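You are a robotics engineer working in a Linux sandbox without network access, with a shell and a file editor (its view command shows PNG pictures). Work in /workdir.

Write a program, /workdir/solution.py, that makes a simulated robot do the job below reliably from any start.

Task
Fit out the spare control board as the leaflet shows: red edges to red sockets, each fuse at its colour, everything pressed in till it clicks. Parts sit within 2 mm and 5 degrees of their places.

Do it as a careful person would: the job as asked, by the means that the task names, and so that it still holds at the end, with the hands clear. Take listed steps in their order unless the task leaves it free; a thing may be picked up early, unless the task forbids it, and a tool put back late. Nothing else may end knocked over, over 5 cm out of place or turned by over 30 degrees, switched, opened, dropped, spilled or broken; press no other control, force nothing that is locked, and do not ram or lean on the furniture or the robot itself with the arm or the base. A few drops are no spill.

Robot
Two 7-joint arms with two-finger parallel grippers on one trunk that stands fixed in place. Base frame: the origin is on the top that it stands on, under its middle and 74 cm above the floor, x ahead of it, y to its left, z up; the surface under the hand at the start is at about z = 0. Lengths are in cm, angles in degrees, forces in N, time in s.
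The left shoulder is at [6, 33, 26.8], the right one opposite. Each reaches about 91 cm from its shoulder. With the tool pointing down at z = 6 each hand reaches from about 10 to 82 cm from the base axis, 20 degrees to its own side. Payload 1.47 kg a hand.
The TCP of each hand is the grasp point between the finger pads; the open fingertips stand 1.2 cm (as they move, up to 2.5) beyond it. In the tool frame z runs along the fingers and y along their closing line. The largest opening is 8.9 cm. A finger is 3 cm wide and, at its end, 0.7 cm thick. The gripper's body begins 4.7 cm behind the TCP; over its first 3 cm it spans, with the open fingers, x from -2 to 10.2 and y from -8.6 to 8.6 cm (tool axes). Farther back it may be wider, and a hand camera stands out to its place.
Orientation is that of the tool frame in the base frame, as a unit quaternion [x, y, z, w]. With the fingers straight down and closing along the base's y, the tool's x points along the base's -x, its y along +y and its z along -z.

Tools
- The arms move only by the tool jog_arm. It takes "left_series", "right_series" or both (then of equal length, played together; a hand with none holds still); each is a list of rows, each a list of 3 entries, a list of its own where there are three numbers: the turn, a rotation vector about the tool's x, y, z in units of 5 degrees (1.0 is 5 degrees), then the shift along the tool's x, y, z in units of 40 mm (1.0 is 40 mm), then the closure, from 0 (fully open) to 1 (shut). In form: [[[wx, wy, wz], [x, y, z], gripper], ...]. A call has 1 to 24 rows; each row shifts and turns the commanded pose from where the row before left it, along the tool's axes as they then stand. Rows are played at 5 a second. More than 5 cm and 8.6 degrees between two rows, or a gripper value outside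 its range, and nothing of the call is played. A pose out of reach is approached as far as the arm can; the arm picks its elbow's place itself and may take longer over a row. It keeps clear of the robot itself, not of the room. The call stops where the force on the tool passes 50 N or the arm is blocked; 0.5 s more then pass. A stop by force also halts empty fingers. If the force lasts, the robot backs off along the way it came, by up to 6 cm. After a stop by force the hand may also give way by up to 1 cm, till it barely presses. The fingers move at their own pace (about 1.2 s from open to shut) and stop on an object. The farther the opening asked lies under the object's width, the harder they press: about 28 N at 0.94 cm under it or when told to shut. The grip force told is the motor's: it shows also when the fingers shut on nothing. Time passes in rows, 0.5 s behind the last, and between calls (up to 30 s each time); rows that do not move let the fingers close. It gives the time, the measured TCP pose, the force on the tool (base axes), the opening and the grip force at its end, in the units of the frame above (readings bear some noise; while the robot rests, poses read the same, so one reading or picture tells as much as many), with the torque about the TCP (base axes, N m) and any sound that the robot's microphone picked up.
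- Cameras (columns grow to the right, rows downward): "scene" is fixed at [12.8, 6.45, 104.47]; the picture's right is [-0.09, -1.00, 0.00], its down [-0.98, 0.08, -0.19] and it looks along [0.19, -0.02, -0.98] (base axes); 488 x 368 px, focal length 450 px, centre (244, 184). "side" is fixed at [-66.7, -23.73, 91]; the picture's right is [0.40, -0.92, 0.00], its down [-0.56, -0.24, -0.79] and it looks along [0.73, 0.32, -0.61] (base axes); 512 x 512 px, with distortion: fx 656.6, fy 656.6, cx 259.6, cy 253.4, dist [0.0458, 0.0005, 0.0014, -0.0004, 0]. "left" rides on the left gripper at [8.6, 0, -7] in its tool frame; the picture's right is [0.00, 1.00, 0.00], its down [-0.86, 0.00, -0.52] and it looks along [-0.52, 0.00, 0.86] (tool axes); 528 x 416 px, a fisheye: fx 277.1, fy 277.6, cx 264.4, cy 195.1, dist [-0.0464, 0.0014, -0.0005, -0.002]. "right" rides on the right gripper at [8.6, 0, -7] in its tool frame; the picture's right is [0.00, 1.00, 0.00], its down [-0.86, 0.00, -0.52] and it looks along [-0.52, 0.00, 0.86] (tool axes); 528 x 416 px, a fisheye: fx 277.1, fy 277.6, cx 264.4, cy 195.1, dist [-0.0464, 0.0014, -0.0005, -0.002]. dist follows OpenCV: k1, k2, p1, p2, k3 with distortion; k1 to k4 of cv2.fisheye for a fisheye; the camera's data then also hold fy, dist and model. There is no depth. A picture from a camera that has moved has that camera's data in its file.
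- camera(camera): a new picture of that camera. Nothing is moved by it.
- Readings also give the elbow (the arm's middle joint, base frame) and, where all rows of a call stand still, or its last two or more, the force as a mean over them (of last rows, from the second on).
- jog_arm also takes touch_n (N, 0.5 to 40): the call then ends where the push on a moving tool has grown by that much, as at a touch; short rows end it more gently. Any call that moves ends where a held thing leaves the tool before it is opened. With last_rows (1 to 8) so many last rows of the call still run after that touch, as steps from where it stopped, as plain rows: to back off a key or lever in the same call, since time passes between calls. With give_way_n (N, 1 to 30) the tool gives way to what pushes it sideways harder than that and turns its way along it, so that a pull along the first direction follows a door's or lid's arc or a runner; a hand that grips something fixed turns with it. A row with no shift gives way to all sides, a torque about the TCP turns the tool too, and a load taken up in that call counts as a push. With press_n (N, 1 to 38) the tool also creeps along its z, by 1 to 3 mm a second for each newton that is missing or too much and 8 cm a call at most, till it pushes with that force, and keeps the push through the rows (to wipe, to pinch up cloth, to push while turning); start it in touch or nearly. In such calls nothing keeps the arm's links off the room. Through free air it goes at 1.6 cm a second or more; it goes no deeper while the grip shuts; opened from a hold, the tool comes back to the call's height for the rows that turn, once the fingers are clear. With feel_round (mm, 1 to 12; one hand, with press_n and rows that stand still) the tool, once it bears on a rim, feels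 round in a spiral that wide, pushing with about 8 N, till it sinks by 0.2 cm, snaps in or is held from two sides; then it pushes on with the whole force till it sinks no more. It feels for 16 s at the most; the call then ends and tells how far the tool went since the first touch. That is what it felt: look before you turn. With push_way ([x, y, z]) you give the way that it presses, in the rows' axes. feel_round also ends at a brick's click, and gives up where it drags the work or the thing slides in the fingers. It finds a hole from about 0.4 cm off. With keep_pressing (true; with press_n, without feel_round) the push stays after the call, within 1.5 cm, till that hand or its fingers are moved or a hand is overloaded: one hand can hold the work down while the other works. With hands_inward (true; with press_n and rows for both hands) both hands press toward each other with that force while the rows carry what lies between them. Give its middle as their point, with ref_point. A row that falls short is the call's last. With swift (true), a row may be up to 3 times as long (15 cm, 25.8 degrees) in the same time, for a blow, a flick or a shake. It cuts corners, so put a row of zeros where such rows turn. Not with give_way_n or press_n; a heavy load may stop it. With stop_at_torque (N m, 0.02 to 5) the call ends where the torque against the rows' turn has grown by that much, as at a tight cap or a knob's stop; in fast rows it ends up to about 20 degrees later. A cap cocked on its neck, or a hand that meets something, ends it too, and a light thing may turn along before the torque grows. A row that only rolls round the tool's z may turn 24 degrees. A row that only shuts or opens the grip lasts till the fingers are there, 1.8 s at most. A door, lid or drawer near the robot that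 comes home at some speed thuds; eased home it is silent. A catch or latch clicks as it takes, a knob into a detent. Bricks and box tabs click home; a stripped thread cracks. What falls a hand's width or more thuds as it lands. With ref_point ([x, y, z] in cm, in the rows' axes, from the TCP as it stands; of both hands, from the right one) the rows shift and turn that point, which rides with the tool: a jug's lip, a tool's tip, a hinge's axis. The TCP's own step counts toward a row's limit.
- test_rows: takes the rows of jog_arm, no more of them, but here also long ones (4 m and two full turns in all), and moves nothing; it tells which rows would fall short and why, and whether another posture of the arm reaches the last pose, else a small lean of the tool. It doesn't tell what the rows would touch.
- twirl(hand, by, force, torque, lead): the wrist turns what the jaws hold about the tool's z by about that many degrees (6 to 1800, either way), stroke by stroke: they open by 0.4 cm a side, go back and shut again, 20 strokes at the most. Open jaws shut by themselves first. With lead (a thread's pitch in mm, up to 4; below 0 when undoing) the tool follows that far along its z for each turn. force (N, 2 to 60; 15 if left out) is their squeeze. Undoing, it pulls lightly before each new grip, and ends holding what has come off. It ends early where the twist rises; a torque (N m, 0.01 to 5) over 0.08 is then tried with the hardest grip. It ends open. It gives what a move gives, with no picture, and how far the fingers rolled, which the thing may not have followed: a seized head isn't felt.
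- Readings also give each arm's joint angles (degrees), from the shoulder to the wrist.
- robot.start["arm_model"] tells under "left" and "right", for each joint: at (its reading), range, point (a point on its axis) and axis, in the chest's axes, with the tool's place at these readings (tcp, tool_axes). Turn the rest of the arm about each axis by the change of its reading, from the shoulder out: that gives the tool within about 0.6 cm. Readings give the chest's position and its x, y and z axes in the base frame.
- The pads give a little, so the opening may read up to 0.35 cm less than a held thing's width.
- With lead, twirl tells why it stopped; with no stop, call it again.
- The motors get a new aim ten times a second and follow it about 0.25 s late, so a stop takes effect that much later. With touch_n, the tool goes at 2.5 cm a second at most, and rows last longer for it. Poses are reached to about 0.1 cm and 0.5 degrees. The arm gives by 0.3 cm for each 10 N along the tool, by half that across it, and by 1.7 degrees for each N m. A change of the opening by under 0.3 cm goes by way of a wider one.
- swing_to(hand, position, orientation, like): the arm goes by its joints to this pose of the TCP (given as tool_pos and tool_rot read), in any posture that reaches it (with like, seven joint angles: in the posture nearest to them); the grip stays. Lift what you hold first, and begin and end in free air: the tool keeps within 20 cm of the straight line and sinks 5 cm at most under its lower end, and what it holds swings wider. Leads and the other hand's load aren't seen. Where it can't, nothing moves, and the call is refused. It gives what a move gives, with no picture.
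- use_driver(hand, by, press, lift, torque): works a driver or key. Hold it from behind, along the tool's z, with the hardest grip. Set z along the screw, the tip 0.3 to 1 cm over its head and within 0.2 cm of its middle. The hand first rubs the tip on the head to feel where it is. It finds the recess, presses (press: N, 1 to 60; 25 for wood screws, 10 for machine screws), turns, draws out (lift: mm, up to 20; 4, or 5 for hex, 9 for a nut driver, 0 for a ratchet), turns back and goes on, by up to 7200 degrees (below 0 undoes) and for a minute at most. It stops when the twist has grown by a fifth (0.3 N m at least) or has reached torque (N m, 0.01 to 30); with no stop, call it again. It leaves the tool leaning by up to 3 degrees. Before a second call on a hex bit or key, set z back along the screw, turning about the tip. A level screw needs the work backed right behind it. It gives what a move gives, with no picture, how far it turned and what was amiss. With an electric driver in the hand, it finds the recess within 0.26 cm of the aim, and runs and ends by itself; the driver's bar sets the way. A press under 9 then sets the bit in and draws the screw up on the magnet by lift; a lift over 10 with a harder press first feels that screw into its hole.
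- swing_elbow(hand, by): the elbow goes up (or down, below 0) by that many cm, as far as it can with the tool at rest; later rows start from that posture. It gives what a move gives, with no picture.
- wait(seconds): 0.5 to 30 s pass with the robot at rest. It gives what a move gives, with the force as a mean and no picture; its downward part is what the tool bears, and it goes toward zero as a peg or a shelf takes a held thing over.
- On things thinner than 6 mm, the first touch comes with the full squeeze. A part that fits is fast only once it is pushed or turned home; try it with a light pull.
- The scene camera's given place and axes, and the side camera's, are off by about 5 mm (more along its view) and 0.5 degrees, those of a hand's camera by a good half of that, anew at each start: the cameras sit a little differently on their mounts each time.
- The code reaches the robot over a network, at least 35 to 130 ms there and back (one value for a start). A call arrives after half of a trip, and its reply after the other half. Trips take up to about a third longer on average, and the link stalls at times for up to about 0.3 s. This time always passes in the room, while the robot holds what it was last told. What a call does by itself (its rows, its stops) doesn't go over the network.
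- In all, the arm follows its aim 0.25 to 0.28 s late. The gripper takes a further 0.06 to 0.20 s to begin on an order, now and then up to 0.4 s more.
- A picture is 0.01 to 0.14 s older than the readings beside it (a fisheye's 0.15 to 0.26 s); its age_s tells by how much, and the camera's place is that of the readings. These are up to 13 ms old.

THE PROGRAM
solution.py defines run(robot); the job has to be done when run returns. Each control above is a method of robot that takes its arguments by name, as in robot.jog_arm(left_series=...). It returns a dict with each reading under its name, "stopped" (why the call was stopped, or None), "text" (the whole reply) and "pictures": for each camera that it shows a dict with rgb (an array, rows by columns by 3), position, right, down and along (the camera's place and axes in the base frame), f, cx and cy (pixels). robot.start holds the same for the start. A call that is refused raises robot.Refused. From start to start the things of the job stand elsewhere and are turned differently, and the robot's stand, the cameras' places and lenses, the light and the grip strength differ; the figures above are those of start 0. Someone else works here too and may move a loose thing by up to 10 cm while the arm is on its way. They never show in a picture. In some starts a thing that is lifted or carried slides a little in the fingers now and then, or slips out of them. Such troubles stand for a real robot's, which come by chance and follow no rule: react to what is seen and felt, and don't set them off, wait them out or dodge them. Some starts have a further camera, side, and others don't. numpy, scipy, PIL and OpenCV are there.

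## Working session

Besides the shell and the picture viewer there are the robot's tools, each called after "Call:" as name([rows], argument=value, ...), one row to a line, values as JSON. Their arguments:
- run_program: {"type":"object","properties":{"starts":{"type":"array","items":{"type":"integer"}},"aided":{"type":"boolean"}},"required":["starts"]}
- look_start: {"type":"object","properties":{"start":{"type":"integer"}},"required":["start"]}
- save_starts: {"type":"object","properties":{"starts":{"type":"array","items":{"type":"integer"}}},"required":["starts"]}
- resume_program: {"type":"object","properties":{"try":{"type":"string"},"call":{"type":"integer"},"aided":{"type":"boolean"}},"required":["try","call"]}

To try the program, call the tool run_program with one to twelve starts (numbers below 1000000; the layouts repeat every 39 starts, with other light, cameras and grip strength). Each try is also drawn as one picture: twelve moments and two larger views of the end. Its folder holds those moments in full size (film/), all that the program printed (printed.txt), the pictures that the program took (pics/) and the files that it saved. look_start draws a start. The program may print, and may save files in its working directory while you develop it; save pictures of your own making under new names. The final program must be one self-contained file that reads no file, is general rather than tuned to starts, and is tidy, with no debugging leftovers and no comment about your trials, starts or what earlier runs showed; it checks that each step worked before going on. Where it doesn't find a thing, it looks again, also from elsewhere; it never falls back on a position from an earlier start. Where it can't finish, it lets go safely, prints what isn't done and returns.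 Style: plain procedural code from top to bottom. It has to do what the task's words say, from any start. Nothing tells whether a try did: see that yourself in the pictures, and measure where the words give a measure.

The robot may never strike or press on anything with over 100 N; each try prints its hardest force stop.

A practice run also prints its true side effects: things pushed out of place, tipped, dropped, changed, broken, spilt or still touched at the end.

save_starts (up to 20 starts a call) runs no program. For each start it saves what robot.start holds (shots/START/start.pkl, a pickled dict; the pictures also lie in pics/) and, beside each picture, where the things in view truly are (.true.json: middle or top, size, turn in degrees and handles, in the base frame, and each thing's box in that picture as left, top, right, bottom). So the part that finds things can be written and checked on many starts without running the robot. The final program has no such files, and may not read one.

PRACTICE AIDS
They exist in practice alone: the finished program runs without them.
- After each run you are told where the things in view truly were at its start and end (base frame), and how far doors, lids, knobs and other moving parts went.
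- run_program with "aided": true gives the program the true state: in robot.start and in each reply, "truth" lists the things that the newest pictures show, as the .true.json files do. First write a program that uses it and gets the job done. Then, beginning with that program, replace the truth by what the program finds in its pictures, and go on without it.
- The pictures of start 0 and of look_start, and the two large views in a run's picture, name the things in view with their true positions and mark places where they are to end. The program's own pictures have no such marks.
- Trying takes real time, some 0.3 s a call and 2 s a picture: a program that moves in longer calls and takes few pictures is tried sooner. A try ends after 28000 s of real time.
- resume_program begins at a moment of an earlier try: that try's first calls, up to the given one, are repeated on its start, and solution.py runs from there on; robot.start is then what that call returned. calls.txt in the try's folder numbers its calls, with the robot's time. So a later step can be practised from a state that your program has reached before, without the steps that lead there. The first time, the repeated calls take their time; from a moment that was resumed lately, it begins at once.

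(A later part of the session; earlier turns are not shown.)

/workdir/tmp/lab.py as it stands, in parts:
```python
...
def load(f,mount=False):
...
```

```bash
cd /workdir; grep -h "^T " runs/019_start0/log.txt | cut -c1-210 | head -64
```

```text
T red fu push (0, 0) from 0 -2 74 to -10 7 -5 F [ 0 -4 12] snap 3s seen [-1 -4 -1]  
T   up None None
T red fu push (0.15, 0) from 16 -1 75 to 19 12 -8 F [ 0 -2 12]  3s seen [-4 -2 -1]  
T red fu push (-0.15, 0) from -8 0 72 to -19 6 -4 F [ 2 -3  9] snap 3s seen [-1 -3 -2]  
T   up None None
T red fu push (0, 0.15) from 4 20 84 to 7 34 -9 F [-1  0 11]  3s seen [-4 -3 -1]  
T red fu push (0, -0.15) from 6 -16 77 to 4 -5 -7 F [ 0 -2 13]  3s seen [-1 -3 -1]  
T red fu feel (0, 0) from -4 4 77 to -15 7 -5 F [ 0 -1  1] snap 3s seen [-5 -3  1] d from two sides; the commanded pose is now the measured one  0.02, -0.51] heard: snap stopped in row 2 (left hand): it sank an
T   up pop None
T red fu feel (0.15, 0) from 21 8 71 to -11 1 -5 F [-1  1 -1] snap 6s seen [-2 -5  1] d from two sides; the commanded pose is now the measured one , 0.3, -0.03] heard: snap stopped in row 2 (left hand): it sank
T   up pop None
T red fu feel (-0.15, 0) from -7 9 71 to -11 8 -9 F [ 1 -1  1] snap 4s seen [-3 -4 -1] d from two sides; the commanded pose is now the measured one , 0.01, -0.5] heard: snap stopped in row 2 (left hand): it san
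T   up pop None
T red fu feel (0, 0.15) from 9 21 70 to -14 2 -9 F [-1  0  1] snap 6s seen [-3 -2  2] d from two sides; the commanded pose is now the measured one 6, 0.24, 0.0] heard: snap stopped in row 2 (left hand): it sank
T   up pop None
T red fu feel (0, -0.15) from 2 -20 70 to -8 4 -10 F [-1  1  1] snap 4s seen [-2 -3  0] d from two sides; the commanded pose is now the measured one 5, 0.0, 0.01] heard: snap stopped in row 2 (left hand): it sa
T   up pop None
T red fu feel (0.3, 0) from 34 1 74 to 38 15 -17 F [-3 -2  9]  18s seen [-4 -5 -2] None left joints allow a turn about the tool's z of: [90.0, -310.0] the left tool went since the first touch: [0.07, -0.02, -0.
T red fu feel (-0.3, 0) from -31 2 68 to -25 4 -15 F [-1  0  2] snap 4s seen [-2 -2  1] d from two sides; the commanded pose is now the measured one -0.03, -0.51] heard: snap stopped in row 2 (left hand): it sa
T   up pop None
T red fu feel (0, 0.3) from 10 30 71 to 46 80 -40 F [-2  0  7]  18s seen [-4 -4  0] None left joints allow a turn about the tool's z of: [80.0, -310.0] the left tool went since the first touch: [0.05, -0.55, -0
T red fu feel (0, -0.3) from 6 -27 73 to 57 -58 -40 F [0 1 7]  18s seen [-2 -5  0] None left joints allow a turn about the tool's z of: [80.0, -310.0] the left tool went since the first touch: [-0.57, -0.16, -0
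T red fu feel (0, 0) from 2 -1 70 to -12 7 -19 F [ 0 -1  1] snap 5s seen [-2 -4 -2] d from two sides; the commanded pose is now the measured one  0.05, -0.52] heard: snap stopped in row 2 (left hand): it sank a
T termin push (0, 0) from -6 7 86 to -5 6 4 F [ 0 -3 13] snap 3s seen [-1  4  1]  
T   up pop None
T termin push (0.15, 0) from 11 3 97 to 5 18 90 F [ 0 -1  2]  2s seen [1 2 0]  
T termin push (-0.15, 0) from -22 3 102 to -20 17 84 F [ 0 -1  2]  3s seen [-1  2  0]  
T termin push (0, 0.15) from -7 18 93 to -9 12 62 F [-1 -1 -1]  2s seen [-3  2  2]  
T termin push (0, -0.15) from -6 -8 101 to 4 5 4 F [ 0  1 11] snap 4s seen [1 3 2]  
T   up pop None
T termin feel (0, 0) from -3 0 98 to -12 10 5 F [-1  1  1] snap 2s seen [-1  4  0] d from two sides; the commanded pose is now the measured one -0.01, -0.07] heard: snap stopped in row 2 (left hand): it sank an
T   up pop None
T termin feel (0.15, 0) from 11 6 101 to -2 7 4 F [0 0 0] snap 3s seen [-1  3 -1] d from two sides; the commanded pose is now the measured one  0.09, -0.69] heard: snap stopped in row 2 (left hand): it sank and
T   up pop None
T termin feel (-0.15, 0) from -23 8 101 to -5 7 0 F [-1 -1  1] snap 4s seen [0 3 1] d from two sides; the commanded pose is now the measured one -0.06, -0.79] heard: snap stopped in row 2 (left hand): it sank a
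T   up pop None
T termin feel (0, 0.15) from -4 25 96 to -15 6 1 F [0 1 0] snap 6s seen [-1  2  1] d from two sides; the commanded pose is now the measured one  0.18, -0.82] heard: snap stopped in row 2 (left hand): it sank an
T   up pop None
T termin feel (0, -0.15) from -4 -11 100 to -10 6 0 F [0 1 0] snap 2s seen [-1  3  1] d from two sides; the commanded pose is now the measured one -0.01, -0.08] heard: snap stopped in row 2 (left hand): it sank
T   up pop None
T termin feel (0.3, 0) from 24 1 101 to -13 8 -1 F [-1  0  1] snap 6s seen [0 3 2] d from two sides; the commanded pose is now the measured one  0.26, -0.84] heard: snap stopped in row 2 (left hand): it sank an
T   up pop None
T termin feel (-0.3, 0) from -44 8 90 to -10 9 -3 F [0 1 0] snap 5s seen [3 4 0] d from two sides; the commanded pose is now the measured one -0.19, -0.81] heard: snap stopped in row 2 (left hand): it sank and 
T   up pop None
T termin feel (0, 0.3) from -3 31 98 to -9 4 -1 F [0 0 1] snap 10s seen [0 4 1] d from two sides; the commanded pose is now the measured one , 0.3, -0.81] heard: snap stopped in row 2 (left hand): it sank and b
T   up pop None
T termin feel (0, -0.3) from -14 -24 97 to -8 6 -1 F [0 1 0] snap 3s seen [2 2 2] d from two sides; the commanded pose is now the measured one -0.08, -0.08] heard: snap stopped in row 2 (left hand): it sank and
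T   up pop None
T termin feel (0, 0) from 0 3 101 to -8 6 -2 F [-1 -1  1] snap 2s seen [0 1 2] d from two sides; the commanded pose is now the measured one  0.01, -0.07] heard: snap stopped in row 2 (left hand): it sank and be
T axis d push (0, 0) from -8 2 61 to -16 9 0 F [ 2 -2 13] snap 3s seen [0 6 5]  
T   up pop None
T axis d push (0.15, 0) from 12 0 65 to 8 5 6 F [ 1 -5 13] snap 3s seen [-1  6  3]  
T   up pop None
T axis d push (-0.15, 0) from -28 6 59 to -16 11 2 F [ 0 -1 10] snap 3s seen [-1  7  3]  
T   up pop None
T axis d push (0, 0.15) from -5 22 62 to -17 13 2 F [-1 -6 13] snap 3s seen [-3  5  2]  
T   up pop None
T axis d push (0, -0.15) from -7 -11 65 to -14 11 1 F [2 1 9] snap 3s seen [-3  7  2]  
T   up pop None
T axis d feel (0, 0) from -8 14 68 to -18 13 2 F [0 0 0] snap 2s seen [-1  5  1] d from two sides; the commanded pose is now the measured one  0.03, -0.09] heard: snap stopped in row 2 (left hand): it sank and 
T   up pop None
T axis d feel (0.15, 0) from 17 0 69 to 1 5 -2 F [ 1 -1  1] snap 2s seen [-3  8  2] d from two sides; the commanded pose is now the measured one  0.03, -0.02] heard: snap stopped in row 2 (left hand): it sank a
T   up pop None
T axis d feel (-0.15, 0) from -22 -4 68 to -18 13 -3 F [0 1 0] snap 2s seen [-2  7  1] d from two sides; the commanded pose is now the measured one  -0.06, -0.1] heard: snap stopped in row 2 (left hand): it san
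```

```bash
cd /workdir; grep -h "^T " runs/019_start0/log.txt | grep -v " up " | cut -c1-100 | tail -n +40 | head -30; echo; grep -h "^T " runs/019_start7/log.txt | grep -v " up " | cut -c1-100 | head -64
```

```text
T axis d feel (0, -0.15) from -3 -16 58 to -11 11 -3 F [0 1 0] snap 4s seen [-3  5  3] d from two si
T axis d feel (0.3, 0) from 25 6 70 to 42 -17 -10 F [-5 -5  7]  18s seen [-2  7  2] None left joints
T axis d feel (-0.3, 0) from -41 7 70 to -22 11 -7 F [1 0 1] snap 5s seen [-1  7  4] d from two side
T axis d feel (0, 0.3) from -4 26 65 to -8 13 -8 F [ 1 -2  0] snap 2s seen [1 6 2] d from two sides;
T axis d feel (0, -0.3) from -16 -28 63 to -34 -19 -8 F [0 0 0]  4s seen [1 6 3] d from two sides; t
T axis d feel (0, 0) from -5 -2 60 to -4 12 -7 F [0 1 1] snap 2s seen [0 7 2] d from two sides; the 
T host m push (0, 0) from 0 3 67 to -1 17 4 F [ 1 -1 11] snap 3s seen [1 4 4]  
T host m push (0.15, 0) from 10 13 61 to -2 13 16 F [-1  0  1]  3s seen [1 7 5]  
T host m push (-0.15, 0) from -4 0 59 to -6 15 -1 F [ 8 -3 13]  3s seen [1 5 3]  
T host m push (0, 0.15) from 1 16 62 to -1 27 48 F [ 1 -2  2]  2s seen [-1  6  1]  
T host m push (0, -0.15) from 3 -2 64 to -2 6 -2 F [ 2 -1 12] snap 3s seen [-2  4  5]  
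T host m feel (0, 0) from -2 10 64 to 2 -9 -4 F [0 0 0] snap 10s seen [-1  6  4] d from two sides; t
T host m feel (0.15, 0) from 12 4 65 to -2 13 -11 F [-1  1  0] snap 6s seen [0 5 4] d from two sides
T host m feel (-0.15, 0) from -14 12 59 to -1 5 -10 F [-2  2 -4] snap 6s seen [2 6 3] d from two sid
T host m feel (0, 0.15) from 4 25 62 to -1 7 -13 F [-1  0  0] snap 6s seen [0 6 3] d from two sides;
T host m feel (0, -0.15) from -4 -11 67 to 0 8 -16 F [ 0 -1  0] snap 5s seen [0 6 4] d from two side
T host m feel (0.3, 0) from 31 11 68 to 128 18 -17 F [-2  1  8]  11s seen [-1  6  3] None left joint
T host m feel (-0.3, 0) from -28 5 67 to -134 -25 -18 F [ 2 -1  7]  9s seen [0 6 3] None left joints
T host m feel (0, 0.3) from -6 38 63 to 62 2 31 F [0 1 0]  7s seen [2 4 5] None left joints allow a 
T host m feel (0, -0.3) from -10 -19 65 to 0 5 -20 F [1 0 1] snap 3s seen [1 4 2] d from two sides; 
T host m feel (0, 0) from -6 3 62 to -4 0 -16 F [0 0 0] snap 7s seen [-1  6  2] d from two sides; th

T host m push (0, 0) from 1 -4 70 to 0 6 24 F [ 7 -1 13]  3s seen [-7  2  0]  
T host m push (0.15, 0) from 0 4 44 to -1 7 30 F [ 2 -2 12]  3s seen [-6  2 -1]  
T host m push (-0.15, 0) from -2 5 49 to -8 1 28 F [10 -1 14]  3s seen [-4  2 -1]  
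T host m push (0, 0.15) from -5 1 33 to -7 3 31 F [ 7 -4 14]  2s seen [-5  2 -1]  
T host m push (0, -0.15) from -1 4 48 to -5 -3 38 F [ 3  2 12]  3s seen [-5  1 -2]  
T host m feel (0, 0) from -4 -4 41 to -11 4 8 F [-1  0  0] snap 10s seen [-5  2  0] d from two sides
T host m feel (0.15, 0) from 4 -3 75 to -12 -4 12 F [-2  0  0] snap 6s seen [-5  2 -2] d from two si
T host m feel (-0.15, 0) from -3 4 68 to 2 3 17 F [1 0 0]  8s seen [-7  3 -1] d from two sides; the 
T host m feel (0, 0.15) from -1 14 78 to -5 -7 18 F [-1  0 -1] snap 6s seen [-5  4 -1] d from two si
T host m feel (0, -0.15) from -1 -16 79 to -8 -8 18 F [0 0 1] snap 4s seen [-4  3 -3] d from two sid
T host m feel (0.3, 0) from 31 -3 70 to 96 -53 19 F [2 3 9]  8s seen [-5  3 -1] None right joints al
T host m feel (-0.3, 0) from -2 5 73 to -5 4 20 F [0 0 0] snap 12s seen [-4  2 -1] d from two sides;
T host m feel (0, 0.3) from 2 25 76 to 63 25 3 F [2 1 3]  8s seen [-6  2 -1] None right joints allow
T host m feel (0, -0.3) from -2 -29 71 to -52 -7 6 F [ 0 -1  0]  4s seen [-4 -1 -3] d from two sides
T host m feel (0, 0) from -5 2 73 to -6 -7 15 F [-1  1 -1] snap 8s seen [-4  1 -1] d from two sides;
T radio  push (0, 0) from 0 -1 71 to -7 1 -2 F [0 0 1] snap 3s seen [8 1 2]  
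T radio  push (0.15, 0) from -8 -3 68 to -7 -2 -4 F [-1  1 -1] snap 3s seen [10  4  2]  
T radio  push (-0.15, 0) from -20 -2 70 to -15 5 -4 F [0 0 0] snap 3s seen [11  2  3]  
T radio  push (0, 0.15) from -1 14 75 to 10 13 0 F [ 0 -1  2]  3s seen [7 1 3]  
T radio  push (0, -0.15) from 2 -25 70 to 13 -7 -1 F [ 0 -3 15]  3s seen [9 4 2]  
T radio  feel (0, 0) from -8 -9 75 to -17 2 -11 F [-1  0  0] snap 3s seen [8 3 2] d from two sides; 
T radio  feel (0.15, 0) from 11 -7 75 to 21 -37 -33 F [0 0 3]  8s seen [12  2  2] d from two sides; 
T radio  feel (-0.15, 0) from -16 -11 70 to 58 -17 -26 F [-2  0  2]  12s seen [8 4 2] d from two sid
T radio  feel (0, 0.15) from 5 15 66 to 53 13 -28 F [-1 -1  2]  8s seen [7 2 4] d from two sides; th
T radio  feel (0, -0.15) from -6 -27 66 to 58 -15 -24 F [-1 -1  2]  8s seen [9 3 4] d from two sides
T radio  feel (0.3, 0) from 19 4 73 to 59 4 -26 F [-1 -1  2]  9s seen [9 3 2] d from two sides; the 
T radio  feel (-0.3, 0) from -34 4 74 to 57 -26 -23 F [-1  0  3]  14s seen [8 2 3] d from two sides;
T radio  feel (0, 0.3) from -5 19 70 to 59 35 -25 F [-1 -1  3]  10s seen [9 3 2] d from two sides; t
T radio  feel (0, -0.3) from -5 -38 64 to 25 -45 -29 F [0 1 2]  6s seen [9 3 2] d from two sides; th
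T radio  feel (0, 0) from -1 -6 73 to 58 16 -27 F [-1 -1  3]  9s seen [8 1 2] d from two sides; the 
T fan br push (0, 0) from 4 0 71 to 9 0 17 F [0 0 1] snap 3s seen [9 4 2]  
T fan br push (0.15, 0) from 16 -1 66 to 11 1 17 F [-1  0  1] snap 3s seen [12  2  3]  
T fan br push (-0.15, 0) from -14 -9 76 to -11 4 67 F [ 0 -1  1]  2s seen [10  1  0]  
T fan br push (0, 0.15) from 9 6 77 to 12 1 16 F [ 0 -1  0] snap 3s seen [9 2 2]  
T fan br push (0, -0.15) from 6 -16 67 to 14 -2 18 F [0 1 1] snap 3s seen [8 2 2]  
T fan br feel (0, 0) from -4 3 77 to 11 1 18 F [ 0 -1  0] snap 2s seen [10  1  1] d from two sides; 
T fan br feel (0.15, 0) from 16 0 75 to 11 0 15 F [1 0 1] snap 2s seen [11  5  1] d from two sides; 
T fan br feel (-0.15, 0) from -18 -12 72 to 11 0 17 F [1 0 1] snap 4s seen [10  3  2] d from two sid
T fan br feel (0, 0.15) from -4 13 68 to 12 1 15 F [1 0 0] snap 3s seen [8 1 2] d from two sides; th
T fan br feel (0, -0.15) from 5 -13 70 to 13 1 15 F [0 1 0] snap 2s seen [10  4  2] d from two sides
T fan br feel (0.3, 0) from 22 -5 65 to 13 0 17 F [0 0 0] snap 2s seen [10  1  2] d from two sides; 
T fan br feel (-0.3, 0) from -29 0 70 to -37 16 53 F [0 0 1]  9s seen [9 1 1] d from two sides; the 
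T fan br feel (0, 0.3) from -39 14 62 to -44 11 16 F [0 0 0]  16s seen [10  4  2] d from two sides; 
T fan br feel (0, -0.3) from -3 -32 66 to 13 0 12 F [-1  0  0] snap 4s seen [9 2 3] d from two sides
T fan br feel (0, 0) from -4 0 73 to 9 2 16 F [1 0 1] snap 2s seen [10  3  3] d from two sides; the 
T blue f push (0, 0) from 2 -7 73 to -14 2 -11 F [0 1 7]  3s seen [-5  5 -1]  
T blue f push (0.15, 0) from 16 -12 76 to 7 2 -8 F [ 2 -2  6]  3s seen [-7  6 -1]  
T blue f push (-0.15, 0) from -14 -6 76 to -26 1 -11 F [1 0 7]  3s seen [-6  8 -1]  
T blue f push (0, 0.15) from 0 4 73 to -12 8 -9 F [ 0 -3  6]  3s seen [-5  3  0]  
T blue f push (0, -0.15) from 5 -17 75 to -7 -4 -8 F [-1  2  6]  3s seen [-7  4 -1]  
T blue f feel (0, 0) from 8 0 102 to -22 -60 -62 F [ 4 -7  8]  18s seen [-8  4 -1] None right joints
```

```bash
cd /workdir; cat > tmp/rf.py <<'E'
import pickle,glob,sys,numpy as np
np.set_printoptions(precision=0,suppress=True,linewidth=200)
tot=0;ref=0
for d in sorted(glob.glob('/workdir/runs/%s*'%(sys.argv[1] if len(sys.argv)>1 else '01'))):
    R=[]
    try:
        f=open(d+'/swings.pkl','rb')
        while 1: R.append(pickle.load(f))
    except (EOFError,FileNotFoundError): pass
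    tot+=len(R)
    for i,r in enumerate(R):
        if 'q1' not in r:
            ref+=1; print(d[14:],i,r['hand'][0],r['q0'].round(),'->',r['like'].round(),'gap',r['gap'],r['held'])
print(tot,ref)
E
python tmp/rf.py | sed 's/  */ /g; s/\. / /g' | tail -50; grep -h REFUSED runs/019_start7/log.txt | head -2 | cut -c1-400; cat tmp/lab2.py | head -40
```

```text
013_start0 304 r [ 84 -29 -11 162 -156 -39 74.] -> [ 93 -32 -0 166 -158 -48 79.] gap 0.0 False
013_start2 179 l [-52 82 112 162 -68 100 120.] -> [-60 97 115 170 -67 101 108.] gap 0.0 False
014_start0 65 l [ -42 48 18 88 43 75 -131.] -> [-30 26 5 111 44 47 66.] gap 1.42 True
014_start0 66 l [ -42 48 18 88 43 75 -131.] -> [-25 26 0 111 46 49 64.] gap 1.42 True
014_start0 67 l [ -42 48 18 88 43 75 -131.] -> [-24 26 -2 111 47 49 64.] gap 1.42 True
014_start0 69 l [ -42 44 18 88 44 77 -124.] -> [-10 27 -17 110 54 54 60.] gap 1.42 True
014_start0 73 l [ -43 46 19 87 44 77 -123.] -> [-14 23 1 118 57 26 85.] gap 1.42 True
014_start0 74 l [ -43 46 19 87 44 77 -123.] -> [-12 23 -1 118 58 27 85.] gap 1.42 True
014_start0 75 l [ -43 46 19 87 44 77 -123.] -> [-30 24 18 119 47 22 91.] gap 1.42 True
014_start0 76 l [ -43 46 19 87 44 77 -123.] -> [-53 29 41 122 22 16 108.] gap 1.42 True
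014_start14 47 l [ -58 12 -10 140 48 74 -158.] -> [-64 8 11 134 27 65 32.] gap 1.41 True
014_start14 182 l [ -35 0 27 141 -47 33 -111.] -> [ -1 -24 16 165 -127 -24 -76.] gap 1.88 True
014_start14 183 l [ -35 0 27 141 -47 33 -111.] -> [ -1 -24 16 165 -127 -24 -76.] gap 1.88 True
014_start14 211 l [ -26 -9 13 153 -36 28 -116.] -> [ 6 -26 5 171 -120 -21 -88.] gap 1.87 True
014_start14 213 l [ 2 -17 2 159 -92 7 -83.] -> [ 32 -24 -9 164 -152 -15 -48.] gap 1.87 True
015_start2 28 r [ 72 20 25 121 -14 43 106.] -> [ 52 -3 27 142 -39 9 4.] gap 1.89 True
019_start0 20 r [ 59 -32 -22 172 -18 39 -22.] -> [ 43 42 22 117 24 -39 148.] gap 1.89 True
019_start7 57 l [-40 10 51 156 -97 -50 -60.] -> [ 4 -7 26 156 -54 5 44.] gap 0.51 True
019_start7 58 l [-40 10 51 156 -97 -50 -60.] -> [ 2 -7 29 156 -53 5 43.] gap 0.51 True
019_start7 59 l [-40 10 51 156 -97 -50 -60.] -> [ 38 -0 4 140 -40 19 103.] gap 0.51 True
019_start7 60 l [-40 10 51 156 -97 -50 -60.] -> [ -6 -8 37 156 -49 5 39.] gap 0.51 True
3123 21
REFUSED [  4.4   -6.82  26.17 156.13 -53.82   4.59  43.61] it found no way there; nothing moved
REFUSED [  1.77  -7.08  28.84 156.04 -52.63   4.71  42.56] it found no way there; nothing moved
exec(open('/workdir/tmp/lab.py').read())
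def pics(run):
    return [f for f in sorted(glob.glob(f'/workdir/runs/{run}/pics/*.png'),key=lambda f:int(os.path.basename(f).split('_')[0])) if not os.path.basename(f).startswith('000')]
def restore(run,n):
    d=pickle.load(open(f'/workdir/runs/{run}/v{n:03d}.pkl','rb')); s=int(run.split('start')[1])
    if state.get('run')!=run:
        f=f'/workdir/runs/{run}/start.pkl'
        if os.path.exists(f):
            state.clear(); state.update(readings=pickle.load(open(f,'rb')),random=np.random.default_rng(0),sightings={h:[] for h in HANDS}); state['arms']={h:read_arm_model(h) for h in HANDS}
        else: begin(s)
        state.update(run=run,active='left',setbacks=0,tried=[],hints=[])
    state.update({k:v for k,v in d['state'].items() if v is not None}); state['readings'].update(d['readings'])
    state['tool']={h:tool_pose(h) for h in HANDS}
    pic=dict(d['pic'],rgb=cv2.imread(pics(run)[n-1])[:,:,::-1].copy())
    if state.get('board') is not None: note_obstacles()
    return make_view(d['cam'],pic)
def closest(hand,q,other=None):
    arm=state['arms'][hand]; c=arm_balls(hand,q)[0]; r=arm['radii']; L=arm['links']; out={}
    def g(a,ra,b,rb): 
        d=np.linalg.norm(a[:,None]-b[None],axis=-1)-ra[:,None]-rb[None]; return round(d.min(),1)
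    out['trunk']=g(c,r,TRUNK_BALLS[:,:3],TRUNK_BALLS[:,3]); o=state['arms'][other_hand(hand)]['column']; out['ocol']=g(c,r,o[:,:3],o[:,3])
    o=arm['column']; out['col']=g(c[L>=4],r[L>=4],o[:,:3],o[:,3])
    for n,(a,b) in dict(l1=(L==1,L>=4),l2=(L==2,L>=5),l34=((L==3)|(L==4),L==6)).items(): out[n]=g(c[a],r[a],c[b],r[b])
    out['wall']=[round((box_distance(c,[w])-r).min(),1) for w in state['walls']]
    return out,tool_frames(hand,q)[0][:3,3].round(1)
```

```bash
cd /workdir; cat > tmp/rf2.py <<'E'
import pickle,glob,sys,numpy as np
np.set_printoptions(precision=0,suppress=True,linewidth=200)
A=[]
for d in sorted(glob.glob('/workdir/runs/0*')):
    try:
        f=open(d+'/swings.pkl','rb')
        while 1: A.append(pickle.load(f))
    except (EOFError,FileNotFoundError): pass
def st(name,f):
    for held in (False,True):
        S=[r for r in A if f(r) and r['held']==held]; print(name,'held' if held else 'free',len(S),'refused',sum('q1' not in r for r in S))
st('all',lambda r:True)
st('dq7>180',lambda r:abs(r['q0'][6]-r['like'][6])>180)
st('dq7 120-180',lambda r:120<abs(r['q0'][6]-r['like'][6])<=180)
st('cross6',lambda r:r['q0'][5]*r['like'][5]<0)
st('|q6|<12',lambda r:abs(r['like'][5])<12)
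st('q4>160',lambda r:r['like'][3]>160)
st('rest',lambda r:abs(r['q0'][6]-r['like'][6])<180 and r['q0'][5]*r['like'][5]>0 and abs(r['like'][5])>12 and r['like'][3]<160)
for r in A:
    if r['held'] and 'q1' in r and (abs(r['q0'][6]-r['like'][6])>170 or r['q0'][5]*r['like'][5]<0): print(r['hand'][0],r['q0'].round(),r['like'].round(),r['q1'].round(),round(r['t1']-r['t0'],1))
E
python tmp/rf2.py | sed 's/  */ /g; s/\. / /g' | head -50
```

```text
all free 2934 refused 2
all held 189 refused 19
dq7>180 free 105 refused 0
dq7>180 held 19 refused 9
dq7 120-180 free 137 refused 0
dq7 120-180 held 23 refused 2
cross6 free 60 refused 0
cross6 held 12 refused 9
|q6|<12 free 79 refused 0
|q6|<12 held 7 refused 4
q4>160 free 349 refused 2
q4>160 held 17 refused 4
rest free 2400 refused 0
rest held 145 refused 0
l [ 21 1 -8 140 -1 39 109.] [ 19 -12 8 148 3 44 -111.] [ 20 -12 6 148 2 44 -110.] 5.1
l [ -42 46 18 89 40 73 -130.] [-38 39 14 92 31 64 59.] [-36 39 12 92 32 64 58.] 4.9
l [ 78 23 -52 122 26 46 154.] [ 30 -12 -8 146 -2 46 -21.] [ 33 -13 -11 146 -3 46 -21.] 4.3
l [ 50 24 -36 117 22 40 154.] [ 31 -12 -2 150 -8 40 -100.] [ 34 -12 -5 150 -9 41 -100.] 5.7
l [ -58 12 -10 140 48 74 -158.] [-68 8 15 134 27 65 32.] [-61 8 8 134 28 65 32.] 4.7
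l [ 71 1 -7 136 -6 42 -67.] [-10 -8 3 154 0 35 125.] [ -6 -8 -2 154 -1 35 126.] 4.5
l [ -51 -14 -5 157 19 44 -124.] [ 32 -27 -1 161 -16 55 132.] [ 30 -27 0 161 -16 55 131.] 5.8
r [ 81 -18 -3 160 -9 40 130.] [ 69 35 1 87 5 60 -112.] [ 67 35 4 87 3 60 -111.] 5.5
r [ 66 35 5 88 3 58 -113.] [ 87 -19 -11 160 -10 41 128.] [ 82 -19 -6 160 -8 41 126.] 5.5
r [ 50 -12 2 158 4 35 63.] [ 24 26 28 125 1 -4 129.] [ 13 18 37 132 23 15 90.] 2.1
r [ 44 16 15 154 18 -56 -105.] [ 51 10 16 125 -4 46 -155.] [ 49 10 18 125 -4 46 -155.] 3.4
l [ 89 -5 9 159 82 -40 34.] [ 62 -33 -20 165 -18 52 -32.] [ 60 -32 -18 164 -17 52 -33.] 3.2
r [ 79 -18 -1 160 -8 40 130.] [ 76 35 -8 87 11 60 -116.] [ 76 35 -8 87 11 60 -116.] 5.6
r [ 66 42 -5 84 -10 98 133.] [ 71 7 10 125 -32 63 -57.] [ 69 7 12 125 -32 63 -57.] 4.6
```

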